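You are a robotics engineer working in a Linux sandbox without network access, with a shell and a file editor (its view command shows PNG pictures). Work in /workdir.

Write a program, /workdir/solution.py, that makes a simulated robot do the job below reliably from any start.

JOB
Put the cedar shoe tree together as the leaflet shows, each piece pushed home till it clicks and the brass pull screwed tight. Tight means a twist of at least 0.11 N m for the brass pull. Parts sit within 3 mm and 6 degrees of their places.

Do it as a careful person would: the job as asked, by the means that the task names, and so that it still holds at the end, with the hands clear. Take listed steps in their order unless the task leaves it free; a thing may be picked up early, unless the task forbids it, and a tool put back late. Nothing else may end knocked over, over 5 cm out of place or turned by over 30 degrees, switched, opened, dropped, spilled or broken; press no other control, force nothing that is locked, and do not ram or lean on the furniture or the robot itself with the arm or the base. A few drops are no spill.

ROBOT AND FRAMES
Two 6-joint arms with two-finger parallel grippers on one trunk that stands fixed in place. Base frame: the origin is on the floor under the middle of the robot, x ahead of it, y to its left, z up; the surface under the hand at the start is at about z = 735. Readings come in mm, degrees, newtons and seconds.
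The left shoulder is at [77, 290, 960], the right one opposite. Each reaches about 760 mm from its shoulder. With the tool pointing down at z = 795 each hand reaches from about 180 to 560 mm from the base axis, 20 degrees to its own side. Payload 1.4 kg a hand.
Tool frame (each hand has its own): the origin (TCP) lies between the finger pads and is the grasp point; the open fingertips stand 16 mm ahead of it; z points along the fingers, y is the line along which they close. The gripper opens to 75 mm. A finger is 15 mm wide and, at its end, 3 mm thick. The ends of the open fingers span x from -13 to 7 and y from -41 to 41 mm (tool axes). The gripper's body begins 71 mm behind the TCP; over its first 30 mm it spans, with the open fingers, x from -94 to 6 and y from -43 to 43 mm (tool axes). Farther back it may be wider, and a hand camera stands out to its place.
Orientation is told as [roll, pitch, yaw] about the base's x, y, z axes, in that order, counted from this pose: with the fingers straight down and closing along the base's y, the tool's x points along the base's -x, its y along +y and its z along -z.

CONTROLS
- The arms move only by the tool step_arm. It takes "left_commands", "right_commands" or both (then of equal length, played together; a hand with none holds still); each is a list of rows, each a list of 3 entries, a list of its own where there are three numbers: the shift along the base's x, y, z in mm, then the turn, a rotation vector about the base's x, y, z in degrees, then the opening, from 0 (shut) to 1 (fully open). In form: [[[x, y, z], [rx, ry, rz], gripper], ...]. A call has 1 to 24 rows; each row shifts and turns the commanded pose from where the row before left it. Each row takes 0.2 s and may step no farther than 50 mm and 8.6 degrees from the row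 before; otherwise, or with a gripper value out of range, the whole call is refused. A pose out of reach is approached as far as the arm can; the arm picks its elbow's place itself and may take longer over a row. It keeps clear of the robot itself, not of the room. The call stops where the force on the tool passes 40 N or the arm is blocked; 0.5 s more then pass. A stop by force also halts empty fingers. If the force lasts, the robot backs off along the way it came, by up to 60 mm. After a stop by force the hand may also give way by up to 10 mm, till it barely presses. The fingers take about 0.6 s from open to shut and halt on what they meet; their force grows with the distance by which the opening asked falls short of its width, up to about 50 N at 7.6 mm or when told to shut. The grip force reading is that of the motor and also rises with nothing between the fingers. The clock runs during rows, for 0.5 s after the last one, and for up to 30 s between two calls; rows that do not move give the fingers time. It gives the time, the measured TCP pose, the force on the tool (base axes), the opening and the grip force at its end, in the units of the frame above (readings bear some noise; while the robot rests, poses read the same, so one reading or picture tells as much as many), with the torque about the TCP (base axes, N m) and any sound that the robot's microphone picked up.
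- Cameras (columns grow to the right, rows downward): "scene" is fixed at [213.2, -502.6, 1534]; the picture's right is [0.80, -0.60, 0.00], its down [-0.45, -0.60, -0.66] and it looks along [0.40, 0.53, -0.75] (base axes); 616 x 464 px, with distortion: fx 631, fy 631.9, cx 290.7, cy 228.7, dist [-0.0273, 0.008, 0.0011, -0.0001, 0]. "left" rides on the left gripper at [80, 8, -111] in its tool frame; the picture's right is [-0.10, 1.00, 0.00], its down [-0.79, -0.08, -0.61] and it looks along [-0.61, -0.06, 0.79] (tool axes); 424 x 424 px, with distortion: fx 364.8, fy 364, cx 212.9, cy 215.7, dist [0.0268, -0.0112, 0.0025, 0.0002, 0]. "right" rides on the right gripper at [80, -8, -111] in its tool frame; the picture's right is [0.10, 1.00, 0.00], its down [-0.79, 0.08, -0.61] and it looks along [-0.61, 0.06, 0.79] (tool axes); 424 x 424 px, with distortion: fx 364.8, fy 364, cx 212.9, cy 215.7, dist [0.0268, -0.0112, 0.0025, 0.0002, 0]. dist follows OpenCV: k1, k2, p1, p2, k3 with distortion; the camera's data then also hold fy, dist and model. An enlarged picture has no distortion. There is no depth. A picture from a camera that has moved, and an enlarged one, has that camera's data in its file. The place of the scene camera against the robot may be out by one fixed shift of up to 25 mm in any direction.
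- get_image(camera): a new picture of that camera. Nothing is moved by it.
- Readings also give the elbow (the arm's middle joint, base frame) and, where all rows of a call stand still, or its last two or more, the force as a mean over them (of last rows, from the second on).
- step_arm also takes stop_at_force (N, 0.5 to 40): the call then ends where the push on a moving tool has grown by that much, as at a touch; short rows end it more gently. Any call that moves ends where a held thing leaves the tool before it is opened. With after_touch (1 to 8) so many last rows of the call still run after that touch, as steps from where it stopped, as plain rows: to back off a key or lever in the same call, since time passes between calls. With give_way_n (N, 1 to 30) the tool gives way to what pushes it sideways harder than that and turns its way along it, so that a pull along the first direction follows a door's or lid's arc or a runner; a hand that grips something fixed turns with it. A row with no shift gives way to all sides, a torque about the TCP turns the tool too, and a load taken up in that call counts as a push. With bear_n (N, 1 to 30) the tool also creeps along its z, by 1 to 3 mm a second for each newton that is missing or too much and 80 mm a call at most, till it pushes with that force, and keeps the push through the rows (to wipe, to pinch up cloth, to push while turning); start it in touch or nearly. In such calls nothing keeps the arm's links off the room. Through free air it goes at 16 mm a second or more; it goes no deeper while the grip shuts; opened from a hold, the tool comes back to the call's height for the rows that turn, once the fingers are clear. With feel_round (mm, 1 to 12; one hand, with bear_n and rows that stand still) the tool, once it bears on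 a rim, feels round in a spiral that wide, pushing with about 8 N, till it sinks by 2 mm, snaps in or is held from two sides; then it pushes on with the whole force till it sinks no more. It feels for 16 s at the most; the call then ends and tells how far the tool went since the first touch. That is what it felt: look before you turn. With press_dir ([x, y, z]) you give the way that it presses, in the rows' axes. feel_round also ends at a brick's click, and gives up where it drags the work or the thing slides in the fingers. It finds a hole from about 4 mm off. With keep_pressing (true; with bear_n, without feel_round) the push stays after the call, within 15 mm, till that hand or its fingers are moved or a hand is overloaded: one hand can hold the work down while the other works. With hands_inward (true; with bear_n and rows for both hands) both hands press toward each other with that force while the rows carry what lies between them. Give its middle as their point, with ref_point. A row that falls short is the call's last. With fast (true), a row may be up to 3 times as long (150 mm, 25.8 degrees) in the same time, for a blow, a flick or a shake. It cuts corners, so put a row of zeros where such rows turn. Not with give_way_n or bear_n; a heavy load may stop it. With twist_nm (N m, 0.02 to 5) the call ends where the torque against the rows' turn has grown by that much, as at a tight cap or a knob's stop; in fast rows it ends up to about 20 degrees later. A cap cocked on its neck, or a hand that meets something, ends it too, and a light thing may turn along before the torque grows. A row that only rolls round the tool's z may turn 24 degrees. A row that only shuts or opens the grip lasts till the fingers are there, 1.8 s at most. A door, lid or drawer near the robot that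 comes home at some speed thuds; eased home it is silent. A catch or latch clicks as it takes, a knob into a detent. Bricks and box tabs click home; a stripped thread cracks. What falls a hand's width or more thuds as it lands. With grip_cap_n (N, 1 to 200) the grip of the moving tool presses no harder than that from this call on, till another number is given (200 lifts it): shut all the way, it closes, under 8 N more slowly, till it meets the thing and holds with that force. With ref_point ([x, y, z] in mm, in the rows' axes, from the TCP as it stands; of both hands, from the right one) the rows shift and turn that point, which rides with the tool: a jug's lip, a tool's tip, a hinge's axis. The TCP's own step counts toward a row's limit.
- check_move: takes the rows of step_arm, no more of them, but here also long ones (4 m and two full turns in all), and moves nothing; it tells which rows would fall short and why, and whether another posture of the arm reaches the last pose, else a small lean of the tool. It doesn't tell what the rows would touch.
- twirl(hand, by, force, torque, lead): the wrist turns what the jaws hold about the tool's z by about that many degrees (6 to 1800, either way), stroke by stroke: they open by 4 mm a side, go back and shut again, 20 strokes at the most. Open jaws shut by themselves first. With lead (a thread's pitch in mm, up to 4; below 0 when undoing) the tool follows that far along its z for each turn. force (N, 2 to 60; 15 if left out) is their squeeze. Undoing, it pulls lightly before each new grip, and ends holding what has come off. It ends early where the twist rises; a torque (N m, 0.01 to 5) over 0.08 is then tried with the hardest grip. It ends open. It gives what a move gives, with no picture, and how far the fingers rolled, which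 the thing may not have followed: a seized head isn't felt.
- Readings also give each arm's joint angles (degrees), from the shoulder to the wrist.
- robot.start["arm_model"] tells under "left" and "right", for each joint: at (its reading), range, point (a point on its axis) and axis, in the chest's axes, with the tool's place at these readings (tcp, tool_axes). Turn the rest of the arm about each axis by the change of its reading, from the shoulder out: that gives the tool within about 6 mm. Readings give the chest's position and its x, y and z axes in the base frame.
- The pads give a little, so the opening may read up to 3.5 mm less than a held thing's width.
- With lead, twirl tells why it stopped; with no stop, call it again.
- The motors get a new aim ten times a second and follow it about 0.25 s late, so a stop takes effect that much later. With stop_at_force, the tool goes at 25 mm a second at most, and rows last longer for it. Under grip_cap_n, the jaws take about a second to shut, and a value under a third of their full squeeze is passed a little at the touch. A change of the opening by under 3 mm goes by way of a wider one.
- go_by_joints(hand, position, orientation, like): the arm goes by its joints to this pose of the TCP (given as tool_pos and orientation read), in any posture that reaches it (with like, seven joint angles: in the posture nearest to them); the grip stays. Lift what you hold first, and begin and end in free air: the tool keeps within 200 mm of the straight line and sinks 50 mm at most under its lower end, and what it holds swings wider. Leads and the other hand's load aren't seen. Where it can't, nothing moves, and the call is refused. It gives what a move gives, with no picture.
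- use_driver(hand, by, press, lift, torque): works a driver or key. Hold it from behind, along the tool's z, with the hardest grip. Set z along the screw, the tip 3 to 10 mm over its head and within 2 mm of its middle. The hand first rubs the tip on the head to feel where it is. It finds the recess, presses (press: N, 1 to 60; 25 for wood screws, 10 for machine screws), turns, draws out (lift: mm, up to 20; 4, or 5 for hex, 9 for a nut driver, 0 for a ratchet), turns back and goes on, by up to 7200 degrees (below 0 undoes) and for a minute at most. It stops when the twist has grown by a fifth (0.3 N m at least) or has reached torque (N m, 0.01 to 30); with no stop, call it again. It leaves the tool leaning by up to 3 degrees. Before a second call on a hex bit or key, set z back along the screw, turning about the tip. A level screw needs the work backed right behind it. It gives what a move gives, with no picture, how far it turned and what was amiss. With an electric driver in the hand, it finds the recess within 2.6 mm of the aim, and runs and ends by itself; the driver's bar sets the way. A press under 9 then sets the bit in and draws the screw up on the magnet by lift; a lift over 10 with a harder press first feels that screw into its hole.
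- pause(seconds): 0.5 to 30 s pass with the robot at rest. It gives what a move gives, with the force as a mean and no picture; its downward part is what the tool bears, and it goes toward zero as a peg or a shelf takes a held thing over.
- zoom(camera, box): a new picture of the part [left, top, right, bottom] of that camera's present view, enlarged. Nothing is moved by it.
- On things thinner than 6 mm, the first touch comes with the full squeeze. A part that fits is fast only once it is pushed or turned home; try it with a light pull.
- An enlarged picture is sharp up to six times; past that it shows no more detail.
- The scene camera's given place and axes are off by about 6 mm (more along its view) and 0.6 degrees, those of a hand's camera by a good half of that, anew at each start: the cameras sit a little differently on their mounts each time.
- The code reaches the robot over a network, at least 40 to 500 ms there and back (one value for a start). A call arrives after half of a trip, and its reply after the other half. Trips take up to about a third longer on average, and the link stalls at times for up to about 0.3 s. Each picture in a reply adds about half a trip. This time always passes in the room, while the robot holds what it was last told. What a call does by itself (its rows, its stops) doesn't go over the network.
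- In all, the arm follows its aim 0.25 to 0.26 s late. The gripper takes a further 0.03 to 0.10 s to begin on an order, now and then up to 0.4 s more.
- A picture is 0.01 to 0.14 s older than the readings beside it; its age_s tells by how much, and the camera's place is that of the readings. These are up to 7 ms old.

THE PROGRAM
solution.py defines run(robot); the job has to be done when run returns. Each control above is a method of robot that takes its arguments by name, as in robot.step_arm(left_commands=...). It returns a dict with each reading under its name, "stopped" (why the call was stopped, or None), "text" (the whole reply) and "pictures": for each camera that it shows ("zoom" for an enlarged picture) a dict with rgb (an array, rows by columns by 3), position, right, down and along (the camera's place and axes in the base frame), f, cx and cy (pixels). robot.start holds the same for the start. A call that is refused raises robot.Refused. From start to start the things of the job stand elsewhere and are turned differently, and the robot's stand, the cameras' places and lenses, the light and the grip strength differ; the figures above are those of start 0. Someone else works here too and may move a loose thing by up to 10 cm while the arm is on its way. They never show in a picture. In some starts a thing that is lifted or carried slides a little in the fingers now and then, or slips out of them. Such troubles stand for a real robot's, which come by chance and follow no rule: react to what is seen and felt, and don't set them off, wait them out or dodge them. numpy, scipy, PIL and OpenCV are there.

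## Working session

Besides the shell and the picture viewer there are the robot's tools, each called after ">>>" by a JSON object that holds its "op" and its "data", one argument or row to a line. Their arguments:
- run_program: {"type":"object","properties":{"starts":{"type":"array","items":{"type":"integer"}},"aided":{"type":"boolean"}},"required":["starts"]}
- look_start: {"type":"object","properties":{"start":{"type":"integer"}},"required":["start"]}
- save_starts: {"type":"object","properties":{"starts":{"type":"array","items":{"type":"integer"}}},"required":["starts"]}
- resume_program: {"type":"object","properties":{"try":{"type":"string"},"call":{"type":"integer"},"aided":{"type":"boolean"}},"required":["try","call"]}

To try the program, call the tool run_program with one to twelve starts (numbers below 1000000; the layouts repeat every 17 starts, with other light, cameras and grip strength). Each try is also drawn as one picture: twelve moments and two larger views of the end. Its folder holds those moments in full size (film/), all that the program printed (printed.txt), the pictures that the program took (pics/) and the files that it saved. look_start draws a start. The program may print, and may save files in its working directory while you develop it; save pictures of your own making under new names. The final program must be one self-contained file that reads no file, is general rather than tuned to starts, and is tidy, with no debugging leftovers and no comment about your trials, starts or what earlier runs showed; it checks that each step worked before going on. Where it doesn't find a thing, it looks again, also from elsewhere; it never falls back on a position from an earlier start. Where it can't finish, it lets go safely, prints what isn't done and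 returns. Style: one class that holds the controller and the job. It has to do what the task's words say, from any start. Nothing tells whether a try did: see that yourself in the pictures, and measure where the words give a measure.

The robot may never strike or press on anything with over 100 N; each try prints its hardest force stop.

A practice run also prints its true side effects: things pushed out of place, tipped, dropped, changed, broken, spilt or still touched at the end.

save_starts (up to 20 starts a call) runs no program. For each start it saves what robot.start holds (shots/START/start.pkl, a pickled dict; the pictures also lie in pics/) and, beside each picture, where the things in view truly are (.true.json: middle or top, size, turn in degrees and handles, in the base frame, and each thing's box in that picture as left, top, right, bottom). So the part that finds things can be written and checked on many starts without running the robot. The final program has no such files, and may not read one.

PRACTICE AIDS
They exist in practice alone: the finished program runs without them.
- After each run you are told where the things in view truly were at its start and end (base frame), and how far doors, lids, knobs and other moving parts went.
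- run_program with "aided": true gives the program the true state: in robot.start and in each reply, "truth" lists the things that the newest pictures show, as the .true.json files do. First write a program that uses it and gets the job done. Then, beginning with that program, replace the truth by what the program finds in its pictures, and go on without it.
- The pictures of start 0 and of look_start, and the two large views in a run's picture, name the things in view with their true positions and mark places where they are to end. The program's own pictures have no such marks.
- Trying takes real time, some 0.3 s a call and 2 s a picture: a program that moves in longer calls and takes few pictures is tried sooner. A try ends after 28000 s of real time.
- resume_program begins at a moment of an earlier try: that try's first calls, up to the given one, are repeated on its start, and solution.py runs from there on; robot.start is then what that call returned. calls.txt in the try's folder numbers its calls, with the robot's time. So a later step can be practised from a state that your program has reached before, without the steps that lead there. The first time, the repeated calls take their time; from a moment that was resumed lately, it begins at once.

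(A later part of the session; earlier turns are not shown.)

>>> {"op": "run_program", "data": {
  "starts": [114,115,116,117,118,119,120,121,122,123,124,125],
  "aided": false
}}

```text
start 114: the program ran to its end; ended at 787 s after 390 calls; force stops 0; side effects: none; picture: runs/054_start114/film.png
truly, at the start (base frame, mm): cedar toe block middle [549.0, -149.0, 761.0], turned -168.0 degrees; cedar side wing middle [492.0, -238.0, 759.0], turned -47.0 degrees; brass tube middle [498.0, 22.0, 753.0], turned -149.0 degrees; brass tube middle [532.0, 42.0, 753.0], turned -149.0 degrees; cedar heel block middle [558.0, 143.0, 760.0], turned 27.0 degrees; brass pull middle [393.0, -201.0, 749.0], turned -79.0 degrees; pivot pin middle [430.0, 228.0, 759.0], turned 180.0 degrees; last pin middle [430.0, 280.0, 773.0], turned 180.0 degrees; pin block middle [430.0, 280.0, 749.0], turned -90.0 degrees; pivot pin middle [430.0, 332.0, 759.0], turned 180.0 degrees; tube rest middle [515.0, 32.0, 744.0], turned -59.0 degrees; knurled nut middle [505.0, 275.0, 744.0], turned 180.0 degrees; height ring middle [505.0, 335.0, 741.0], turned 180.0 degrees; tie bar middle [567.0, 275.0, 740.0], turned -88.0 degrees
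truly, at the end (base frame, mm): cedar toe block middle [345.0, -99.0, 761.0], turned -5.0 degrees; cedar side wing middle [304.0, -88.0, 759.0], turned 54.0 degrees; brass tube middle [344.0, -4.0, 771.0], turned 173.0 degrees; brass tube middle [344.0, -4.0, 749.0], turned 173.0 degrees; cedar heel block middle [348.0, 61.0, 760.0], turned 171.0 degrees; brass pull middle [348.0, 54.0, 800.0], turned -33.0 degrees; pivot pin middle [430.0, 332.0, 759.0], turned 180.0 degrees; last pin middle [430.0, 280.0, 773.0], turned 180.0 degrees; pin block middle [430.0, 280.0, 749.0], turned -90.0 degrees; pivot pin middle [430.0, 228.0, 759.0], turned 180.0 degrees; height ring middle [505.0, 335.0, 741.0], turned 180.0 degrees; knurled nut middle [505.0, 275.0, 744.0], turned 180.0 degrees; tie bar middle [567.0, 275.0, 740.0], turned -88.0 degrees; clamp arm middle [498.0, 646.0, 748.0], turned -93.0 degrees
The shoe tree is put together.

start 115: the program ran to its end; ended at 734 s after 384 calls; force stops 0; side effects: none; picture: runs/054_start115/film.png
truly, at the start (base frame, mm): cedar toe block middle [549.0, -199.0, 761.0], turned -168.0 degrees; cedar side wing middle [462.0, -225.0, 759.0], turned -17.0 degrees; brass tube middle [504.0, -35.0, 753.0], turned -166.0 degrees; brass tube middle [543.0, -26.0, 753.0], turned -166.0 degrees; cedar heel block middle [480.0, 98.0, 760.0], turned 8.0 degrees; brass pull middle [445.0, -105.0, 749.0], turned 64.0 degrees; pivot pin middle [430.0, 178.0, 759.0], turned 180.0 degrees; last pin middle [430.0, 230.0, 773.0], turned 180.0 degrees; pin block middle [430.0, 230.0, 749.0], turned -90.0 degrees; pivot pin middle [430.0, 282.0, 759.0], turned 180.0 degrees; knurled nut middle [505.0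, 225.0, 744.0], turned 180.0 degrees; tube rest middle [524.0, -31.0, 744.0], turned -76.0 degrees; height ring middle [505.0, 285.0, 741.0], turned 180.0 degrees; tie bar middle [567.0, 225.0, 740.0], turned -88.0 degrees
truly, at the end (base frame, mm): cedar toe block middle [333.0, -136.0, 761.0], turned -46.0 degrees; cedar side wing middle [293.0, -126.0, 759.0], turned 74.0 degrees; brass tube middle [330.0, -41.0, 749.0], turned -5.0 degrees; brass tube middle [330.0, -41.0, 771.0], turned -5.0 degrees; cedar heel block middle [332.0, 24.0, 760.0], turned -9.0 degrees; brass pull middle [332.0, 16.0, 800.0], turned 137.0 degrees; last pin middle [430.0, 230.0, 773.0], turned 180.0 degrees; pin block middle [430.0, 230.0, 749.0], turned -90.0 degrees; pivot pin middle [430.0, 178.0, 759.0], turned 180.0 degrees; knurled nut middle [505.0, 225.0, 744.0], turned 180.0 degrees; tie bar middle [567.0, 225.0, 740.0], turned -88.0 degrees
The shoe tree is put together.

start 116: the program ran to its end; ended at 695 s after 404 calls; force stops 0; side effects: none; picture: runs/054_start116/film.png
truly, at the start (base frame, mm): cedar toe block middle [549.0, -99.0, 761.0], turned -168.0 degrees; cedar side wing middle [440.0, -141.0, 759.0], turned -48.0 degrees; brass tube middle [399.0, 17.0, 753.0], turned -158.0 degrees; brass tube middle [436.0, 32.0, 753.0], turned -158.0 degrees; cedar heel block middle [531.0, 190.0, 760.0], turned 25.0 degrees; brass pull middle [514.0, 4.0, 749.0], turned -18.0 degrees; tube rest middle [418.0, 24.0, 744.0], turned -68.0 degrees; pivot pin middle [430.0, 278.0, 759.0], turned 180.0 degrees; last pin middle [430.0, 330.0, 773.0], turned 180.0 degrees; pin block middle [430.0, 330.0, 749.0], turned -90.0 degrees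; knurled nut middle [505.0, 325.0, 744.0], turned 180.0 degrees; height ring middle [505.0, 385.0, 741.0], turned 180.0 degrees; tie bar middle [567.0, 325.0, 740.0], turned -88.0 degrees
truly, at the end (base frame, mm): cedar toe block middle [321.0, -133.0, 761.0], turned -7.0 degrees; cedar side wing middle [280.0, -124.0, 759.0], turned -17.0 degrees; brass tube middle [315.0, -38.0, 771.0], turned -3.0 degrees; brass tube middle [315.0, -38.0, 749.0], turned 177.0 degrees; cedar heel block middle [315.0, 27.0, 760.0], turned 179.0 degrees; brass pull middle [315.0, 20.0, 800.0], turned 57.0 degrees; pivot pin middle [430.0, 382.0, 759.0], turned 180.0 degrees; last pin middle [430.0, 330.0, 773.0], turned 180.0 degrees; pin block middle [430.0, 330.0, 749.0], turned -90.0 degrees; pivot pin middle [430.0, 278.0, 759.0], turned 180.0 degrees; height ring middle [505.0, 385.0, 741.0], turned 180.0 degrees; knurled nut middle [505.0, 325.0, 744.0], turned 180.0 degrees; tie bar middle [567.0, 325.0, 740.0], turned -88.0 degrees; clamp arm middle [498.0, 696.0, 748.0], turned -93.0 degrees; tube rest middle [417.0, 24.0, 744.0], turned -69.0 degrees
The shoe tree is put together.

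start 117: the program ran to its end; ended at 865 s after 423 calls; force stops 0; side effects: none; picture: runs/054_start117/film.png
truly, at the start (base frame, mm): cedar toe block middle [549.0, -149.0, 761.0], turned -168.0 degrees; cedar side wing middle [462.0, -71.0, 759.0], turned -41.0 degrees; brass tube middle [336.0, -28.0, 753.0], turned -175.0 degrees; brass tube middle [376.0, -25.0, 753.0], turned -175.0 degrees; cedar heel block middle [575.0, 136.0, 760.0], turned -16.0 degrees; brass pull middle [581.0, -57.0, 749.0], turned -134.0 degrees; tube rest middle [356.0, -26.0, 744.0], turned -85.0 degrees; pivot pin middle [430.0, 228.0, 759.0], turned 180.0 degrees; last pin middle [430.0, 280.0, 773.0], turned 180.0 degrees; pin block middle [430.0, 280.0, 749.0], turned -90.0 degrees; knurled nut middle [505.0, 275.0, 744.0], turned 180.0 degrees; height ring middle [505.0, 335.0, 741.0], turned 180.0 degrees; tie bar middle [567.0, 275.0, 740.0], turned -88.0 degrees
truly, at the end (base frame, mm): cedar toe block middle [342.0, 124.0, 761.0], turned -7.0 degrees; cedar side wing middle [301.0, 132.0, 759.0], turned 7.0 degrees; brass tube middle [334.0, 219.0, 771.0], turned 178.0 degrees; brass tube middle [334.0, 219.0, 749.0], turned 178.0 degrees; cedar heel block middle [333.0, 284.0, 760.0], turned -180.0 degrees; brass pull middle [333.0, 277.0, 800.0], turned -56.0 degrees; pivot pin middle [430.0, 332.0, 759.0], turned 180.0 degrees; last pin middle [430.0, 280.0, 773.0], turned 180.0 degrees; pin block middle [430.0, 280.0, 749.0], turned -90.0 degrees; pivot pin middle [430.0, 228.0, 759.0], turned 180.0 degrees; height ring middle [505.0, 335.0, 741.0], turned 180.0 degrees; knurled nut middle [505.0, 275.0, 744.0], turned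 180.0 degrees; tie bar middle [567.0, 275.0, 740.0], turned -88.0 degrees; clamp arm middle [498.0, 646.0, 748.0], turned -93.0 degrees
The shoe tree is put together.

start 118: the program ran to its end; ended at 712 s after 371 calls; force stops 0; side effects: none; picture: runs/054_start118/film.png
truly, at the start (base frame, mm): cedar toe block middle [549.0, -149.0, 761.0], turned -168.0 degrees; cedar side wing middle [448.0, -260.0, 759.0], turned -27.0 degrees; brass tube middle [375.0, -38.0, 753.0], turned -164.0 degrees; brass tube middle [413.0, -26.0, 753.0], turned -164.0 degrees; cedar heel block middle [494.0, 70.0, 760.0], turned 15.0 degrees; brass pull middle [666.0, -281.0, 749.0], turned 138.0 degrees; pivot pin middle [430.0, 228.0, 759.0], turned 180.0 degrees; last pin middle [430.0, 280.0, 773.0], turned 180.0 degrees; tube rest middle [394.0, -32.0, 744.0], turned -74.0 degrees; pin block middle [430.0, 280.0, 749.0], turned -90.0 degrees; pivot pin middle [430.0, 332.0, 759.0], turned 180.0 degrees; knurled nut middle [505.0, 275.0, 744.0], turned 180.0 degrees; height ring middle [505.0, 335.0, 741.0], turned 180.0 degrees; tie bar middle [567.0, 275.0, 740.0], turned -88.0 degrees
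truly, at the end (base frame, mm): cedar toe block middle [355.0, 127.0, 761.0], turned -1.0 degrees; cedar side wing middle [313.0, 130.0, 759.0], turned 43.0 degrees; brass tube middle [337.0, 220.0, 771.0], turned -176.0 degrees; brass tube middle [337.0, 220.0, 749.0], turned -179.0 degrees; cedar heel block middle [329.0, 285.0, 760.0], turned -174.0 degrees; brass pull middle [330.0, 277.0, 800.0], turned -81.0 degrees; pivot pin middle [430.0, 332.0, 759.0], turned 180.0 degrees; last pin middle [430.0, 280.0, 773.0], turned 180.0 degrees; pin block middle [430.0, 280.0, 749.0], turned -90.0 degrees; pivot pin middle [430.0, 228.0, 759.0], turned 180.0 degrees; height ring middle [505.0, 335.0, 741.0], turned 180.0 degrees; knurled nut middle [505.0, 275.0, 744.0], turned 180.0 degrees; tie bar middle [567.0, 275.0, 740.0], turned -88.0 degrees
The shoe tree is put together.

start 119: the program ran to its end; ended at 804 s after 392 calls; force stops 0; side effects: none; picture: runs/054_start119/film.png
truly, at the start (base frame, mm): cedar toe block middle [549.0, -99.0, 761.0], turned -168.0 degrees; cedar side wing middle [471.0, -115.0, 759.0], turned -71.0 degrees; brass tube middle [393.0, 44.0, 753.0], turned 148.0 degrees; brass tube middle [427.0, 23.0, 753.0], turned 148.0 degrees; cedar heel block middle [561.0, 118.0, 760.0], turned -3.0 degrees; brass pull middle [377.0, -89.0, 749.0], turned -12.0 degrees; tube rest middle [410.0, 33.0, 744.0], turned -122.0 degrees; pivot pin middle [430.0, 278.0, 759.0], turned 180.0 degrees; last pin middle [430.0, 330.0, 773.0], turned 180.0 degrees; pin block middle [430.0, 330.0, 749.0], turned -90.0 degrees; knurled nut middle [505.0, 325.0, 744.0], turned 180.0 degrees; tie bar middle [567.0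, 325.0, 740.0], turned -88.0 degrees; height ring middle [505.0, 385.0, 741.0], turned 180.0 degrees
truly, at the end (base frame, mm): cedar toe block middle [305.0, -141.0, 761.0], turned -6.0 degrees; cedar side wing middle [264.0, -133.0, 759.0], turned 7.0 degrees; brass tube middle [296.0, -46.0, 771.0], turned 179.0 degrees; brass tube middle [296.0, -46.0, 749.0], turned 179.0 degrees; cedar heel block middle [294.0, 19.0, 760.0], turned -179.0 degrees; brass pull middle [294.0, 11.0, 800.0], turned 65.0 degrees; clamp arm middle [498.0, 696.0, 748.0], turned -93.0 degrees; tube rest middle [410.0, 33.0, 744.0], turned -122.0 degrees
The shoe tree is put together.

start 120: the program ran to its end; ended at 708 s after 372 calls; force stops 0; side effects: none; picture: runs/054_start120/film.png
truly, at the start (base frame, mm): cedar toe block middle [549.0, -149.0, 761.0], turned -168.0 degrees; cedar side wing middle [458.0, -49.0, 759.0], turned -23.0 degrees; brass tube middle [347.0, -9.0, 753.0], turned 175.0 degrees; brass tube middle [387.0, -12.0, 753.0], turned 175.0 degrees; cedar heel block middle [467.0, 130.0, 760.0], turned -11.0 degrees; brass pull middle [566.0, -312.0, 749.0], turned -77.0 degrees; pivot pin middle [430.0, 228.0, 759.0], turned 180.0 degrees; tube rest middle [367.0, -11.0, 744.0], turned -95.0 degrees; last pin middle [430.0, 280.0, 773.0], turned 180.0 degrees; pin block middle [430.0, 280.0, 749.0], turned -90.0 degrees; knurled nut middle [505.0, 275.0, 744.0], turned 180.0 degrees; height ring middle [505.0, 335.0, 741.0], turned 180.0 degrees; tie bar middle [567.0, 275.0, 740.0], turned -88.0 degrees
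truly, at the end (base frame, mm): cedar toe block middle [343.0, 122.0, 761.0], turned -163.0 degrees; cedar side wing middle [302.0, 127.0, 759.0], turned -170.0 degrees; brass tube middle [328.0, 216.0, 771.0], turned -178.0 degrees; brass tube middle [328.0, 216.0, 749.0], turned -178.0 degrees; cedar heel block middle [322.0, 281.0, 760.0], turned -2.0 degrees; brass pull middle [323.0, 274.0, 800.0], turned 4.0 degrees; pivot pin middle [430.0, 332.0, 759.0], turned 180.0 degrees; last pin middle [430.0, 280.0, 773.0], turned 180.0 degrees; pin block middle [430.0, 280.0, 749.0], turned -90.0 degrees; pivot pin middle [430.0, 228.0, 759.0], turned 180.0 degrees; height ring middle [505.0, 335.0, 741.0], turned 180.0 degrees; knurled nut middle [505.0, 275.0, 744.0], turned 180.0 degrees; tie bar middle [567.0, 275.0, 740.0], turned -88.0 degrees; tube rest middle [369.0, -11.0, 744.0], turned -95.0 degrees
The shoe tree is put together.

start 121: the program ran to its end; ended at 881 s after 420 calls; force stops 0; side effects: none; picture: runs/054_start121/film.png
truly, at the start (base frame, mm): cedar toe block middle [549.0, -249.0, 761.0], turned -168.0 degrees; cedar side wing middle [442.0, -255.0, 759.0], turned -78.0 degrees; brass tube middle [459.0, -73.0, 753.0], turned -170.0 degrees; brass tube middle [498.0, -65.0, 753.0], turned -170.0 degrees; cedar heel block middle [518.0, 44.0, 760.0], turned 18.0 degrees; brass pull middle [443.0, -459.0, 749.0], turned -68.0 degrees; pivot pin middle [430.0, 128.0, 759.0], turned 180.0 degrees; last pin middle [430.0, 180.0, 773.0], turned 180.0 degrees; pin block middle [430.0, 180.0, 749.0], turned -90.0 degrees; pivot pin middle [430.0, 232.0, 759.0], turned 180.0 degrees; tube rest middle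 [479.0, -69.0, 744.0], turned -80.0 degrees; knurled nut middle [505.0, 175.0, 744.0], turned 180.0 degrees; height ring middle [505.0, 235.0, 741.0], turned 180.0 degrees; tie bar middle [567.0, 175.0, 740.0], turned -88.0 degrees
truly, at the end (base frame, mm): cedar toe block middle [351.0, -139.0, 761.0], turned 174.0 degrees; cedar side wing middle [311.0, -128.0, 759.0], turned 173.0 degrees; brass tube middle [350.0, -44.0, 771.0], turned 174.0 degrees; brass tube middle [350.0, -44.0, 749.0], turned 174.0 degrees; cedar heel block middle [352.0, 21.0, 760.0], turned -11.0 degrees; brass pull middle [352.0, 14.0, 800.0], turned 6.0 degrees; pivot pin middle [430.0, 232.0, 759.0], turned 180.0 degrees; last pin middle [430.0, 180.0, 773.0], turned 180.0 degrees; pin block middle [430.0, 180.0, 749.0], turned -90.0 degrees; clamp arm middle [498.0, 546.0, 748.0], turned -93.0 degrees; height ring middle [505.0, 235.0, 741.0], turned 180.0 degrees; pivot pin middle [430.0, 128.0, 759.0], turned 180.0 degrees; knurled nut middle [505.0, 175.0, 744.0], turned 180.0 degrees; clamp arm middle [498.0, 643.0, 748.0], turned -87.0 degrees; tie bar middle [567.0, 175.0, 740.0], turned -88.0 degrees; tube rest middle [479.0, -69.0, 744.0], turned -80.0 degrees
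The shoe tree is put together.

start 122: the program ran to its end; ended at 972 s after 471 calls; force stops 0; side effects: none; picture: runs/054_start122/film.png
truly, at the start (base frame, mm): cedar toe block middle [549.0, -49.0, 761.0], turned -168.0 degrees; cedar side wing middle [513.0, -188.0, 759.0], turned -40.0 degrees; brass tube middle [379.0, 108.0, 753.0], turned -154.0 degrees; brass tube middle [415.0, 125.0, 753.0], turned -154.0 degrees; cedar heel block middle [521.0, 112.0, 760.0], turned 4.0 degrees; brass pull middle [392.0, -120.0, 749.0], turned 135.0 degrees; pivot pin middle [430.0, 328.0, 759.0], turned 180.0 degrees; tube rest middle [398.0, 117.0, 744.0], turned -64.0 degrees; last pin middle [430.0, 380.0, 773.0], turned 180.0 degrees; pin block middle [430.0, 380.0, 749.0], turned -90.0 degrees; pivot pin middle [430.0, 432.0, 759.0], turned 180.0 degrees; knurled nut middle [505.0, 375.0, 744.0], turned 180.0 degrees; height ring middle [505.0, 435.0, 741.0], turned 180.0 degrees; tie bar middle [567.0, 375.0, 740.0], turned -88.0 degrees; shoe tree leaflet middle [711.0, -20.0, 868.0], turned -89.0 degrees
truly, at the end (base frame, mm): cedar toe block middle [309.0, -160.0, 761.0], turned -154.0 degrees; cedar side wing middle [267.0, -155.0, 759.0], turned 149.0 degrees; brass tube middle [294.0, -66.0, 771.0], turned -178.0 degrees; brass tube middle [294.0, -66.0, 749.0], turned -177.0 degrees; cedar heel block middle [287.0, -2.0, 760.0], turned -2.0 degrees; brass pull middle [292.0, -19.0, 800.0], turned 178.0 degrees; last pin middle [430.0, 380.0, 773.0], turned 180.0 degrees; pivot pin middle [430.0, 328.0, 759.0], turned 180.0 degrees; pin block middle [430.0, 380.0, 749.0], turned -90.0 degrees; knurled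 nut middle [505.0, 375.0, 744.0], turned 180.0 degrees; height ring middle [505.0, 435.0, 741.0], turned 180.0 degrees; tie bar middle [567.0, 375.0, 740.0], turned -88.0 degrees; tube rest middle [395.0, 116.0, 744.0], turned -64.0 degrees
Trouble with the brass pull: the brass pull has slipped out of the fingers.
Trouble with the brass pull: the brass pull is not to be found.
Trouble with the brass pull: the brass pull is not to be found.
Trouble with the brass pull: the brass pull is not to be found.
Trouble with the brass pull: the brass pull is not to be found.
Trouble with the brass pull: the brass pull is not to be found.
Trouble with the brass pull: the brass pull is not to be found.
Trouble with the brass pull: the brass pull is not to be found.
Not fitted: brass pull.

start 123: the program ran to its end; ended at 720 s after 364 calls; force stops 0; side effects: none; picture: runs/054_start123/film.png
truly, at the start (base frame, mm): cedar toe block middle [549.0, -99.0, 761.0], turned -168.0 degrees; cedar side wing middle [452.0, -161.0, 759.0], turned -59.0 degrees; brass tube middle [525.0, 75.0, 753.0], turned 173.0 degrees; brass tube middle [565.0, 70.0, 753.0], turned 173.0 degrees; cedar heel block middle [444.0, 153.0, 760.0], turned -12.0 degrees; brass pull middle [631.0, -109.0, 749.0], turned 40.0 degrees; pivot pin middle [430.0, 278.0, 759.0], turned 180.0 degrees; last pin middle [430.0, 330.0, 773.0], turned 180.0 degrees; pin block middle [430.0, 330.0, 749.0], turned -90.0 degrees; tube rest middle [545.0, 72.0, 744.0], turned -97.0 degrees; knurled nut middle [505.0, 325.0, 744.0], turned 180.0 degrees; height ring middle [505.0, 385.0, 741.0], turned 180.0 degrees; tie bar middle [567.0, 325.0, 740.0], turned -88.0 degrees
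truly, at the end (base frame, mm): cedar toe block middle [350.0, -143.0, 761.0], turned -7.0 degrees; cedar side wing middle [309.0, -133.0, 759.0], turned 32.0 degrees; brass tube middle [347.0, -48.0, 749.0], turned 175.0 degrees; brass tube middle [347.0, -48.0, 771.0], turned 175.0 degrees; cedar heel block middle [349.0, 17.0, 760.0], turned -180.0 degrees; brass pull middle [349.0, 9.0, 800.0], turned 113.0 degrees; tie bar middle [567.0, 325.0, 740.0], turned -88.0 degrees
The shoe tree is put together.

start 124: the program ran to its end; ended at 749 s after 388 calls; force stops 0; side effects: none; picture: runs/054_start124/film.png
truly, at the start (base frame, mm): cedar toe block middle [549.0, -149.0, 761.0], turned -168.0 degrees; cedar side wing middle [474.0, -129.0, 759.0], turned -44.0 degrees; brass tube middle [373.0, -9.0, 753.0], turned -147.0 degrees; brass tube middle [407.0, 13.0, 753.0], turned -147.0 degrees; cedar heel block middle [516.0, 119.0, 760.0], turned 22.0 degrees; brass pull middle [450.0, -330.0, 749.0], turned -148.0 degrees; pivot pin middle [430.0, 332.0, 759.0], turned 180.0 degrees; last pin middle [430.0, 280.0, 773.0], turned 180.0 degrees; pin block middle [430.0, 280.0, 749.0], turned -90.0 degrees; pivot pin middle [430.0, 228.0, 759.0], turned 180.0 degrees; height ring middle [505.0, 335.0, 741.0], turned 180.0 degrees; knurled nut middle [505.0, 275.0, 744.0], turned 180.0 degrees; clamp arm middle [498.0, 646.0, 748.0], turned -93.0 degrees; tie bar middle [567.0, 275.0, 740.0], turned -88.0 degrees; clamp arm middle [498.0, 743.0, 748.0], turned -87.0 degrees
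truly, at the end (base frame, mm): cedar toe block middle [330.0, 124.0, 761.0], turned -174.0 degrees; cedar side wing middle [288.0, 129.0, 759.0], turned 42.0 degrees; brass tube middle [315.0, 218.0, 749.0], turned -178.0 degrees; brass tube middle [315.0, 218.0, 771.0], turned -177.0 degrees; cedar heel block middle [308.0, 283.0, 760.0], turned -5.0 degrees; brass pull middle [309.0, 275.0, 800.0], turned -67.0 degrees; pivot pin middle [430.0, 332.0, 759.0], turned 180.0 degrees; last pin middle [430.0, 280.0, 773.0], turned 180.0 degrees; pin block middle [430.0, 280.0, 749.0], turned -90.0 degrees; pivot pin middle [430.0, 228.0, 759.0], turned 180.0 degrees; height ring middle [505.0, 335.0, 741.0], turned 180.0 degrees; knurled nut middle [505.0, 275.0, 744.0], turned 180.0 degrees; tie bar middle [567.0, 275.0, 740.0], turned -88.0 degrees; clamp arm middle [498.0, 646.0, 748.0], turned -93.0 degrees
The shoe tree is put together.

start 125: the program ran to its end; ended at 726 s after 364 calls; force stops 0; side effects: none; picture: runs/054_start125/film.png
truly, at the start (base frame, mm): cedar toe block middle [499.0, -49.0, 761.0], turned -168.0 degrees; cedar side wing middle [484.0, -184.0, 759.0], turned -12.0 degrees; brass tube middle [361.0, 142.0, 753.0], turned 142.0 degrees; brass tube middle [392.0, 117.0, 753.0], turned 142.0 degrees; cedar heel block middle [517.0, 211.0, 760.0], turned 32.0 degrees; brass pull middle [580.0, 14.0, 749.0], turned 82.0 degrees; pivot pin middle [380.0, 328.0, 759.0], turned 180.0 degrees; tube rest middle [377.0, 129.0, 744.0], turned -128.0 degrees; last pin middle [380.0, 380.0, 773.0], turned 180.0 degrees; pin block middle [380.0, 380.0, 749.0], turned -90.0 degrees; knurled nut middle [455.0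, 375.0, 744.0], turned 180.0 degrees; pivot pin middle [380.0, 432.0, 759.0], turned 180.0 degrees; tie bar middle [517.0, 375.0, 740.0], turned -88.0 degrees; height ring middle [455.0, 435.0, 741.0], turned 180.0 degrees
truly, at the end (base frame, mm): cedar toe block middle [323.0, -204.0, 761.0], turned -22.0 degrees; cedar side wing middle [286.0, -185.0, 759.0], turned -23.0 degrees; brass tube middle [340.0, -110.0, 771.0], turned 163.0 degrees; brass tube middle [340.0, -110.0, 749.0], turned 163.0 degrees; cedar heel block middle [356.0, -47.0, 760.0], turned 165.0 degrees; brass pull middle [354.0, -54.0, 800.0], turned 155.0 degrees; last pin middle [380.0, 380.0, 773.0], turned 180.0 degrees; pivot pin middle [380.0, 432.0, 759.0], turned 180.0 degrees; pivot pin middle [380.0, 328.0, 759.0], turned 180.0 degrees; pin block middle [380.0, 380.0, 749.0], turned -90.0 degrees; knurled nut middle [455.0, 375.0, 744.0], turned 180.0 degrees; height ring middle [455.0, 435.0, 741.0], turned 180.0 degrees; tie bar middle [517.0, 375.0, 740.0], turned -88.0 degrees; tube rest middle [374.0, 131.0, 744.0], turned -128.0 degrees; clamp arm middle [448.0, 746.0, 748.0], turned -93.0 degrees
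The shoe tree is put together.
```

View /workdir/runs/054_start122/film.png

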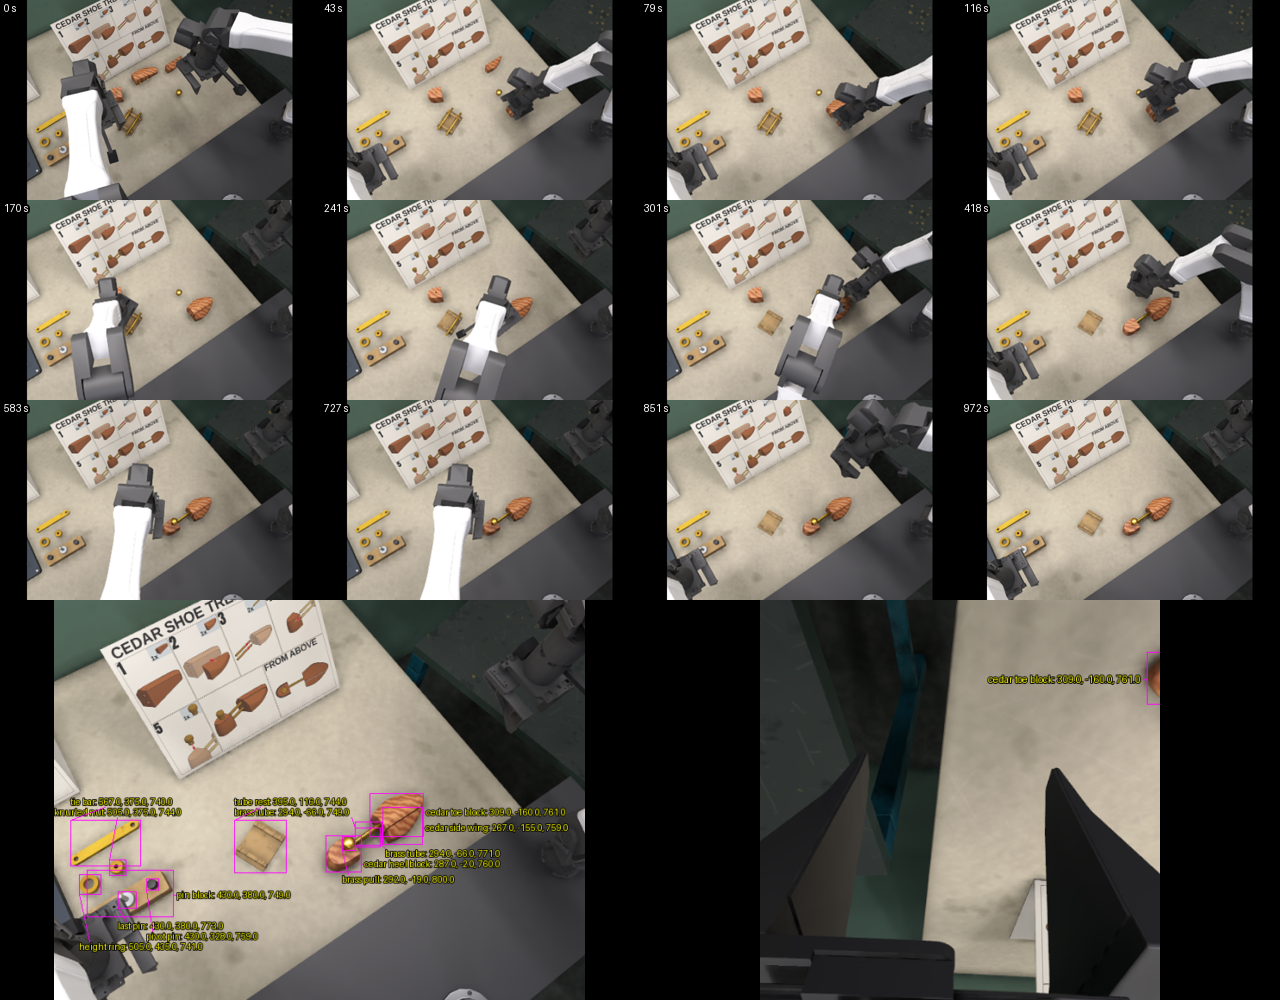

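```bash
cd /workdir; cp solution.py scratch/sol_054.py; cat src/06_steps.py
```

```text
    # ---- The job

    def misfit(self, thing, seat):
        """How far a thing is from its seat in the toe's frame."""
        return twist(self.where(self.toe) @ frame(seat), self.where(thing))

    def seat_pose(self, seat, offset=(0, 0, 0)):
        return self.where(self.toe) @ frame(np.add(seat, offset))

    def attach(self, thing, seat):
        """Notes that a thing has become part of the toe."""
        self.toe.pieces = self.toe.pieces + [placed(part, frame(seat)) for part in thing.pieces]
        self.things = [other for other in self.things if other is not thing]

    def wing_on_pins(self, out):
        miss = self.misfit(self.wing, WING_SEAT)
        return abs(miss[0]) < 3 and -out < miss[1] < 3 and abs(miss[5]) < 5

    def roll_wing(self):
        """Rolls the toppled wing onto its foot, with a fingertip on its upper edge."""
        wing = self.wing
        grip, track = rolling_grip(rest_of(wing, wing.pose))
        arm = self.right if self.plan_grasp(self.right, wing, grip) else self.left
        grasp = self.close_in(arm, wing, grip)
        goals = [wing.pose @ frame(shift) @ grasp.pose for shift in track]
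        self.glide(arm, goals[0], speed=3)
        poses = goals[:1] + paced(goals[0], goals[1:], 2.5)
        loads = [(np.array([0, 0, -2.0]), apply(pose, (0, 0, 16))) for pose in poses]
        self.drive(arm, self.commands(arm, poses, loads))
        self.forget(wing)
        self.withdraw(arm, grip.gap)
        self.survey([wing])
        if toppled(wing):
            raise Trouble("the side wing has not come to stand")

    def offer_wing(self, ahead):
        """Stands the wing just before the tips of its pins, aiming so far ahead of them."""
        arm, toe, wing = self.right, self.toe, self.wing
        seat = np.add(WING_SEAT, (ahead, 0, 0))
        self.pick(arm, wing)
        self.carry(wing, self.seat_pose(seat, (0, -28, 0)))
        for offset in (0, -25, 12), (0, -16.5, 2.5):
            before = self.where(toe)
            self.bring(wing, self.seat_pose(seat, offset), speed=12, corrections=2)
            self.see(arm, wing, dimly=[toe])
            if np.linalg.norm(twist(before, self.where(toe))) > 15:
                raise Trouble("the toe block has been moved")
        self.bring(wing, self.seat_pose(seat, (0, -16.5, 1.5)), speed=8, corrections=3)
        self.ease(wing, self.seat_pose(seat, (0, -16.5, -1)), speed=8)
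        self.lay(wing, self.where(wing))
        self.set_gap(arm, arm.gap + 6, rows=3)
        self.move(arm, shifted(self.tool(arm), (0, 0, 55)), speed=12)
        self.inspect_wing()

    def inspect_wing(self):
        """Looks at toe and wing from above, where both show in full."""
        self.doubt(self.toe, 2.0, 2.0)
        self.doubt(self.wing, 2.0, 2.0)
        self.right.opening = 1.0
        self.move(self.right, self.where(self.toe) @ hand_pose((55, -15, 87), 180, 20))
        self.see(self.right, self.toe, self.wing)

    def slide_wing(self):
        """Slides the wing onto its pins with the side of the shut fingers, steering it."""
        arm, x = self.right, 42.0
        arm.opening = 0.0

        def beside(y, z):
            return self.where(self.toe) @ hand_pose((x, y, z), 180, 20)

        self.move(arm, beside(-66, 55), beside(-66, 5), speed=12, corrections=1)
        for y in -51, -45, -42:
            x -= np.clip(2 * self.misfit(self.wing, WING_SEAT)[0], -5, 5)
            self.glide(arm, beside(y, 5), speed=2)
            finger = apply(inverse(self.where(self.wing)) @ self.tool(arm), (0, 0, 16))[1]
            self.wing.pose = self.wing.pose @ frame((0, max(0.0, finger + 45), 0))
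            self.doubt(self.wing, 3.0, 2.0)
            self.doubt(self.toe, 2.0, 2.0)
            self.look(arm, self.wing, self.toe)
            if self.wing_on_pins(3):
                break
        self.move(arm, beside(-54, 5), beside(-54, 60), speed=15)
        self.inspect_wing()

    def squeeze_wing(self):
        """Squeezes toe and wing together, as far forward as the fingers go round them."""
        arm = self.right
        self.close_in(arm, self.toe, PAIR_GRIP)
        start, forward_axis = self.tool(arm), self.where(self.toe)[:3, 0]
        for ahead, force in (4, 15), (4, 40), (7, 40), (9, 60):
            if self.clicks == self.fitted:
                self.set_gap(arm, FULL_GAP)
                self.glide(arm, shifted(start, forward_axis * ahead), speed=3)
                self.set_gap(arm, 0, rows=3, grip_cap_n=force)
        self.withdraw(arm, FULL_GAP)
        self.inspect_wing()

    def fit_wing(self):
        if toppled(self.wing):
            self.roll_wing()
        if not self.wing_on_pins(7):
            self.stage(self.wing, WING_WORK)
            self.offer_wing(self.wing_aim)
            self.wing_aim -= 0.5 * np.clip(self.misfit(self.wing, WING_SEAT)[0], -3, 3)
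            if not self.wing_on_pins(24):
                raise Trouble("the side wing does not face its pins")
            self.slide_wing()
            if not self.wing_on_pins(7):
                raise Trouble("the side wing does not go onto its pins")
        self.squeeze_wing()
        if not (self.clicks > self.fitted and self.wing_on_pins(3)):
            raise Trouble("the side wing does not click")
        self.attach(self.wing, WING_SEAT)
        self.toe.grip = PAIR_GRIP

    def steady(self, grip):
        """Sets the right hand's fingertips on the toe and holds it down on the table."""
        before = self.where(self.toe)
        self.close_in(self.right, self.toe, grip)
        if np.linalg.norm(twist(before, self.where(self.toe))) > 30:
            raise Trouble("the toe block has been moved")
        self.bear_down(8.0)
        self.check_hold()

    def check_hold(self):
        if apply(self.tool(self.right), (0, 0, 16))[2] < TABLE + 13:
            self.doubt(self.toe, 8.0, 8.0)
            raise Trouble("the right hand has slid off the toe block")

    def bear_down(self, drop=0.0):
        """Presses on the toe with the right hand; any stop of either arm ends this."""
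        arm, goal = self.right, shifted(self.tool(self.right), (0, 0, -drop))
        loads = [(self.where(self.toe)[:3, :3] @ [-0.12, 0, -1] * force, apply(goal, (0, 0, 12)))
                 for force in (0, 1, 4, 8, 13, 13, 13)]
        self.drive(arm, self.commands(arm, [goal] * len(loads), loads))
        self.doubt(self.toe, 1.5, 1.0)

    def let_toe_go(self):
        self.move(self.right, shifted(self.tool(self.right), (0, 0, 45)), speed=15)
        self.doubt(self.toe, 1.5, 1.0)
        self.park(self.right)

    def thrust(self, thing, seat, ahead, force):
        """Moves a held thing on along its line and pushes. Gives how far it has yet to go."""
        arm = thing.holder
        goal = self.seat_pose(seat, (self.misfit(thing, seat)[0] + ahead, 0, 0.3))
        load = goal[:3, 0] * force, apply(goal, thing.middle * [0, 1, 1])
        aim = self.commands(arm, [goal @ inverse(thing.pose)], [load])[-1]
        if self.drive(arm, [between(arm.command, aim, 0.5)] + [aim] * 3):
            self.bear_down()
        return -self.misfit(thing, seat)[0]

    def push_home(self, thing, seat):
        """Pushes harder wherever the thing sticks. True once it has clicked in its seat."""
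        force, clicks, short = 0.0, self.clicks, -self.misfit(thing, seat)[0]
        while self.clicks == clicks and short > -8 and force < (5 if short > 12 else 9.5):
            before, short = short, self.thrust(thing, seat, 4.0, force)
            if self.clicks == clicks and before - short < 1.5:
                force += 1.5
        if self.clicks > clicks:
            short = self.thrust(thing, seat, 0.0, min(force + 3, 8))
        self.thrust(thing, seat, 0.0, 0.0)
        return self.clicks > clicks and short < 8

    def fit_from_behind(self, thing, seat):
        """Pushes a tube or the heel home while the other hand holds the toe."""
        arm, toe, ready = self.left, self.toe, (-SOCKET - 45, 0, 0)
        self.stage(thing, REAR_WORK)
        self.ready(thing)
        self.pick(arm, thing)
        if thing is not self.heel:
            # A tube hides the toe from behind, so the toe is first seen from above.
            self.carry(thing, self.seat_pose(seat, (20, 0, 70 - seat[2])))
            self.see(arm, toe)
        self.carry(thing, self.seat_pose(seat, ready))
        self.steady(STEADY_GRIP)
        for across, up in SEARCH[:1] + SEARCH[:7]:
            aim = np.add(seat, (0, across, up))
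            self.bring(thing, self.seat_pose(aim, (-SOCKET - 28, 0, 1)), speed=15, corrections=1)
            self.see(arm, thing, dimly=[toe])
            self.bring(thing, self.seat_pose(aim, (-SOCKET - 6, 0, 0.5)), speed=12, corrections=2)
            self.see(arm, thing)
            if self.push_home(thing, aim):
                self.attach(thing, seat)
                toe.holes = toe.holes[1:]
                self.withdraw(arm, arm.gap + 16)
                self.let_toe_go()
                return
            self.ease(thing, self.seat_pose(aim, (-SOCKET - 10, 0, 0.5)), speed=4)
            self.doubt(toe, 3.0, 2.0)
        raise Trouble(f"the {thing.name} does not go home")

    def over_stud(self, height, yaw):
        """A pose on the stud's axis, this high above the heel."""
        return frame(self.seat_pose(PULL_SEAT, (0, 0, height))[:3, 3], (0, 0, yaw))

    def pull_height(self):
        """Sees how high the pull, standing free on the stud, is above the heel."""
        arm, pull = self.left, self.pull
        pull.holder, pull.pose = None, self.over_stud(3, 0)
        self.doubt(pull, 3.0, 0.0, afresh=True)
        self.doubt(self.toe, 1.0, 1.0)
        self.see(arm, self.toe, pull)
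        middle = apply(pull.pose, pull.middle)
        ray = middle - self.camera(Record(arm=arm))[:3, 3]
        off_axis = middle[:2] - self.over_stud(0, 0)[:2, 3]
        if np.linalg.norm(off_axis) > 10 or pull.pose[2, 3] < TABLE + 40:
            raise Trouble("the brass pull is not on its stud")
        height = pull.pose[2, 3] - self.over_stud(0, 0)[2, 3]
        return height - ray[2] * (off_axis @ ray[:2]) / (ray[:2] @ ray[:2])

    def swing(self, first, last, height, press=0.0, **options):
        """Turns the left hand about the stud, its fingertips this high above the heel."""
        arm = self.left
        yaws = np.linspace(first, last, 2 + int(abs(last - first) / 8))[1:]
        poses = [self.over_stud(height, yaw) @ hand_pose((0, 0, 0), 0) for yaw in yaws]
        loads = [(np.array([0, 0, -press * (2 < count < len(poses))]), pose[:3, 3])
                 for count, pose in enumerate(poses, 1)]
        path = self.commands(arm, poses, loads)
        stopped = self.drive(arm, path + path[-1:] * 2, **options)
        if stopped:
            self.bear_down()
        return stopped

    def start_pull(self, first, last):
        """Sets the pull on the stud and gives it its first turn."""
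        arm, pull = self.left, self.pull
        self.pick(arm, pull)
        self.carry(pull, self.over_stud(12, first))
        self.steady(LASTING_GRIP)
        self.bring(pull, self.over_stud(26, first), speed=10, corrections=1)
        self.see(arm, pull, self.toe)
        for across, along in SEARCH:
            aim = frame((along, across, 0))
            self.bring(pull, self.over_stud(17, first) @ aim, speed=10, corrections=1)
            self.see(arm, pull, self.toe)
            self.bring(pull, self.over_stud(14.5, first) @ aim, speed=5, corrections=3)
            self.ease(pull, self.over_stud(3, first) @ aim, speed=2)
            self.see(arm, pull, self.toe)
            miss = self.misfit(pull, PULL_SEAT)
            if miss[2] < 9 and np.hypot(*miss[:2]) < 6:
                tips = apply(self.tool(arm), (0, 0, 16))[2] - self.over_stud(0, 0)[2, 3]
                self.swing(first, last, tips, press=2.0)
                return
            self.ease(pull, shifted(self.where(pull), (0, 0, 17 - miss[2])), speed=5)
        raise Trouble("the brass pull does not go onto its stud")

    def tighten(self, first):
        """Turns the pull on in small steps. True once the twist shows that it is tight."""
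        arm, twists = self.left, [0.0]
        for yaw in np.arange(first, first - 45, -3.0):
            self.swing(yaw, yaw - 3, 9)
            self.check_hold()
            twists.append(arm.twist)
            if min(twists[-2:]) > TIGHT:
                return True
        return np.mean(twists[-4:]) > 0.8 * TIGHT

    def screw_pull(self, first, last):
        """Turns the pull down, stroke by stroke, till it is tight."""
        arm, seated = self.left, False
        for _ in range(45):
            self.set_gap(arm, 35)
            self.swing(heading(self.tool(arm) @ DOWN), first, 9)
            self.check_hold()
            press = 1.5 * (self.pull_height() > 4)
            self.move(arm, self.over_stud(9, first) @ hand_pose((0, 0, 0), 0), may_touch=True)
            self.set_gap(arm, 0, grip_cap_n=45 if seated else 20)
            if seated and self.tighten(first):
                return
            seated = not seated and self.swing(first, last, 9, press, twist_nm=0.1)
        raise Trouble("the brass pull does not come tight")

    def fit_pull(self):
        arm, pull = self.left, self.pull
        started = pull.pose[2, 3] > TABLE + 40
        if not started:
            self.stage(pull, REAR_WORK)
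            self.ready(pull)
        upright = hand_pose((0, 0, 0), 0)
        yaws = [yaw for yaw in range(-120, 51, 10)
                if self.reachable(arm, self.over_stud(9, yaw) @ upright, spare=-3.0)]
        if len(yaws) < 5:
            raise Trouble("the stud is out of reach")
        if started:
            self.steady(LASTING_GRIP)
            self.set_gap(arm, 46)
            self.travel(arm, self.over_stud(45, max(yaws)) @ upright)
            self.pull_height()
            self.move(arm, self.over_stud(9, max(yaws)) @ upright, speed=15, may_touch=True)
        else:
            self.start_pull(max(yaws), min(yaws))
        self.screw_pull(max(yaws), min(yaws))
        self.withdraw(arm, 40)
        if self.pull_height() > 3:
            raise Trouble("the brass pull is tight but not down")
        self.attach(pull, PULL_SEAT)
        self.let_toe_go()

    # ---- Mishaps, and the job as a whole

    def free_hand(self, arm):
        """Puts what a hand holds back where it was, unless it stands on the table already, and
        takes the hand out of the way."""
        for thing in [thing for thing in self.things if thing.holder is arm]:
            with suppress(Trouble):
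                self.settle(arm)
                self.see(arm, thing)
                if lowest(thing.pieces, self.where(thing)) > TABLE + 4:
                    self.put_down(thing, thing.origin)
            if thing.holder:
                depth = max(lowest(thing.pieces, self.where(thing)) - TABLE, 0.0)
                self.forget(thing)
                self.drive(arm, [shifted(arm.command, (0, 0, -depth))], stop_at_force=12)
        if self.tool(arm)[2, 3] < TABLE + 85 or not arm.opening:
            self.withdraw(arm, arm.gap + 14)
        self.park(arm)

    def recover(self):
        """Frees both hands after a mishap; what was not seen has to be found anew."""
        for arm in self.arms[::-1]:
            for _ in range(2):
                try:
                    self.free_hand(arm)
                    break
                except Trouble as trouble:
                    print(f"Trouble with the {arm.name} hand: {trouble}.")
            joints = arm.slot + np.arange(6)
            self.cov[joints, joints] += 0.25
        for thing in self.things:
            if thing.seen is False:
                self.forget(thing)

    def attempt(self, part, step):
        """Tries a step till its part is fitted."""
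        self.fitted = self.clicks
        for _ in range(8):
            try:
                self.survey([self.toe, part])
                step()
            except Trouble as trouble:
                print(f"Trouble with the {part.name}: {trouble}.")
                self.recover()
            if not among(part, self.things):
                return True
        return False

    def run(self):
        steps = [(self.wing, self.fit_wing)]
        steps += [(tube, partial(self.fit_from_behind, tube, seat))
                  for tube, seat in zip(self.tubes, TUBE_SEATS)]
        steps += [(self.heel, partial(self.fit_from_behind, self.heel, HEEL_SEAT)),
                  (self.pull, self.fit_pull)]
        self.survey(self.things, strict=False)
        while steps and self.attempt(*steps[0]):
            steps.pop(0)
        self.recover()
        if steps:
            print("Not fitted:", ", ".join(part.name for part, _ in steps) + ".")
        else:
            print("The shoe tree is put together.")


def run(robot):
    ShoeTreeJob(robot).run()
```

```bash
cd /workdir; sed -n '325,400p' runs/054_start122/calls.txt | cut -c1-220; ls runs/054_start122/pics | wc -l
```

```text
325 654.7 s step_arm
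326 655.0 s get_image
327 658.8 s step_arm
328 661.4 s step_arm
329 661.7 s get_image
330 664.6 s step_arm
331 665.0 s get_image
332 668.0 s step_arm
333 668.4 s get_image
334 671.6 s step_arm
335 672.0 s get_image
336 676.0 s step_arm
337 679.5 s step_arm
338 679.9 s get_image
339 684.0 s step_arm
340 687.8 s step_arm
341 688.2 s get_image
342 691.7 s step_arm
343 692.0 s get_image
344 695.8 s step_arm
345 696.1 s get_image
346 700.0 s step_arm
347 702.9 s step_arm
348 703.3 s get_image
349 707.0 s step_arm
350 707.3 s get_image
351 710.8 s step_arm
352 711.2 s get_image
353 715.0 s step_arm
354 715.4 s get_image
355 719.5 s step_arm
356 719.9 s get_image
357 723.8 s step_arm
358 726.7 s step_arm
359 727.1 s get_image
360 730.9 s step_arm
361 733.4 s step_arm
362 733.7 s get_image
363 736.7 s step_arm
364 737.1 s get_image
365 740.0 s step_arm
366 740.3 s get_image
367 743.6 s step_arm
368 743.9 s get_image
369 748.0 s step_arm
370 751.5 s step_arm
371 751.8 s get_image
372 755.9 s step_arm
373 759.8 s step_arm
374 760.1 s get_image
375 763.7 s step_arm
376 764.0 s get_image
377 767.8 s step_arm
378 768.1 s get_image
379 772.0 s step_arm
380 774.9 s step_arm
381 775.3 s get_image
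382 779.0 s step_arm
383 779.3 s get_image
384 782.9 s step_arm
385 783.4 s get_image
386 786.9 s step_arm
387 787.2 s get_image
388 791.4 s step_arm
389 791.7 s get_image
390 795.7 s step_arm
391 798.5 s step_arm
392 798.9 s get_image
393 802.8 s step_arm
394 805.2 s step_arm
395 805.6 s get_image
396 808.5 s step_arm
397 808.9 s get_image
398 811.8 s step_arm
399 812.2 s get_image
400 815.5 s step_arm
318
```

```bash
cd /workdir; cat tools/pics.py; ls runs/054_start122/pics | grep png | sed -n '75,125p' | tr '\n' ' '; sed -n '225,300p' runs/054_start122/calls.txt | tr '\n' ';'
```

```text
"""pics.py run first count cols width"""
import sys,glob,cv2,numpy as np,os
run,first,count,cols,w=sys.argv[1],*map(int,sys.argv[2:6])
fs=[f for f in sorted(glob.glob(f'runs/{run}/pics/*.png')) if int(os.path.basename(f)[:3])>=first][:count]
ims=[]
for f in fs:
    im=cv2.resize(cv2.imread(f),(w,w),interpolation=cv2.INTER_CUBIC); cv2.putText(im,os.path.basename(f)[:-4],(4,16),0,.55,(255,0,0),1,cv2.LINE_AA); ims.append(im)
while len(ims)%cols: ims.append(ims[0]*0)
cv2.imwrite('scratch/a.png',np.vstack([np.hstack(ims[i:i+cols]) for i in range(0,len(ims),cols)]))
316_right.png 319_right.png 321_right.png 324_left.png 327_right.png 329_right.png 331_right.png 333_left.png 335_right.png 339_left.png 342_right.png 344_left.png 346_left.png 348_left.png 351_right.png 355_right.png 357_right.png 359_left.png 362_right.png 364_right.png 366_right.png 368_left.png 370_right.png 374_left.png 377_right.png 379_left.png 381_left.png 383_left.png 386_right.png 390_right.png 392_right.png 394_left.png 397_right.png 399_right.png 401_right.png 403_left.png 405_right.png 409_left.png 412_right.png 414_left.png 416_left.png 418_left.png 421_right.png 424_right.png 426_right.png 429_left.png 432_right.png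 434_right.png 436_right.png 438_left.png 440_right.png 225 432.5 s step_arm;226 432.9 s get_image;227 437.6 s step_arm;228 442.1 s step_arm;229 442.5 s get_image;230 445.7 s step_arm;231 446.2 s get_image;232 448.7 s step_arm;233 451.8 s step_arm;234 453.7 s step_arm;235 454.0 s get_image;236 458.9 s step_arm;237 460.4 s step_arm;238 462.6 s step_arm;239 464.7 s step_arm;240 469.0 s step_arm;241 472.9 s step_arm;242 473.2 s get_image;243 476.6 s step_arm;244 477.0 s get_image;245 480.8 s step_arm;246 481.1 s get_image;247 485.1 s step_arm;248 487.9 s step_arm;249 488.2 s get_image;250 492.0 s step_arm;251 492.4 s get_image;252 495.6 s step_arm;253 496.0 s get_image;254 499.5 s step_arm;255 499.9 s get_image;256 504.0 s step_arm;257 504.3 s get_image;258 508.1 s step_arm;259 511.0 s step_arm;260 511.4 s get_image;261 515.2 s step_arm;262 517.6 s step_arm;263 518.0 s get_image;264 521.0 s step_arm;265 521.4 s get_image;266 524.4 s step_arm;267 524.7 s get_image;268 528.0 s step_arm;269 528.4 s get_image;270 532.5 s step_arm;271 535.9 s step_arm;272 536.3 s get_image;273 540.4 s step_arm;274 544.3 s step_arm;275 544.7 s get_image;276 548.2 s step_arm;277 548.6 s get_image;278 552.3 s step_arm;279 552.7 s get_image;280 556.6 s step_arm;281 559.5 s step_arm;282 559.9 s get_image;283 563.6 s step_arm;284 563.9 s get_image;285 567.4 s step_arm;286 567.8 s get_image;287 571.3 s step_arm;288 571.7 s get_image;289 575.8 s step_arm;290 576.1 s get_image;291 580.1 s step_arm;292 582.9 s step_arm;293 583.3 s get_image;294 587.1 s step_arm;295 589.6 s step_arm;296 589.9 s get_image;297 592.9 s step_arm;298 593.2 s get_image;299 596.2 s step_arm;300 596.5 s get_image;
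```

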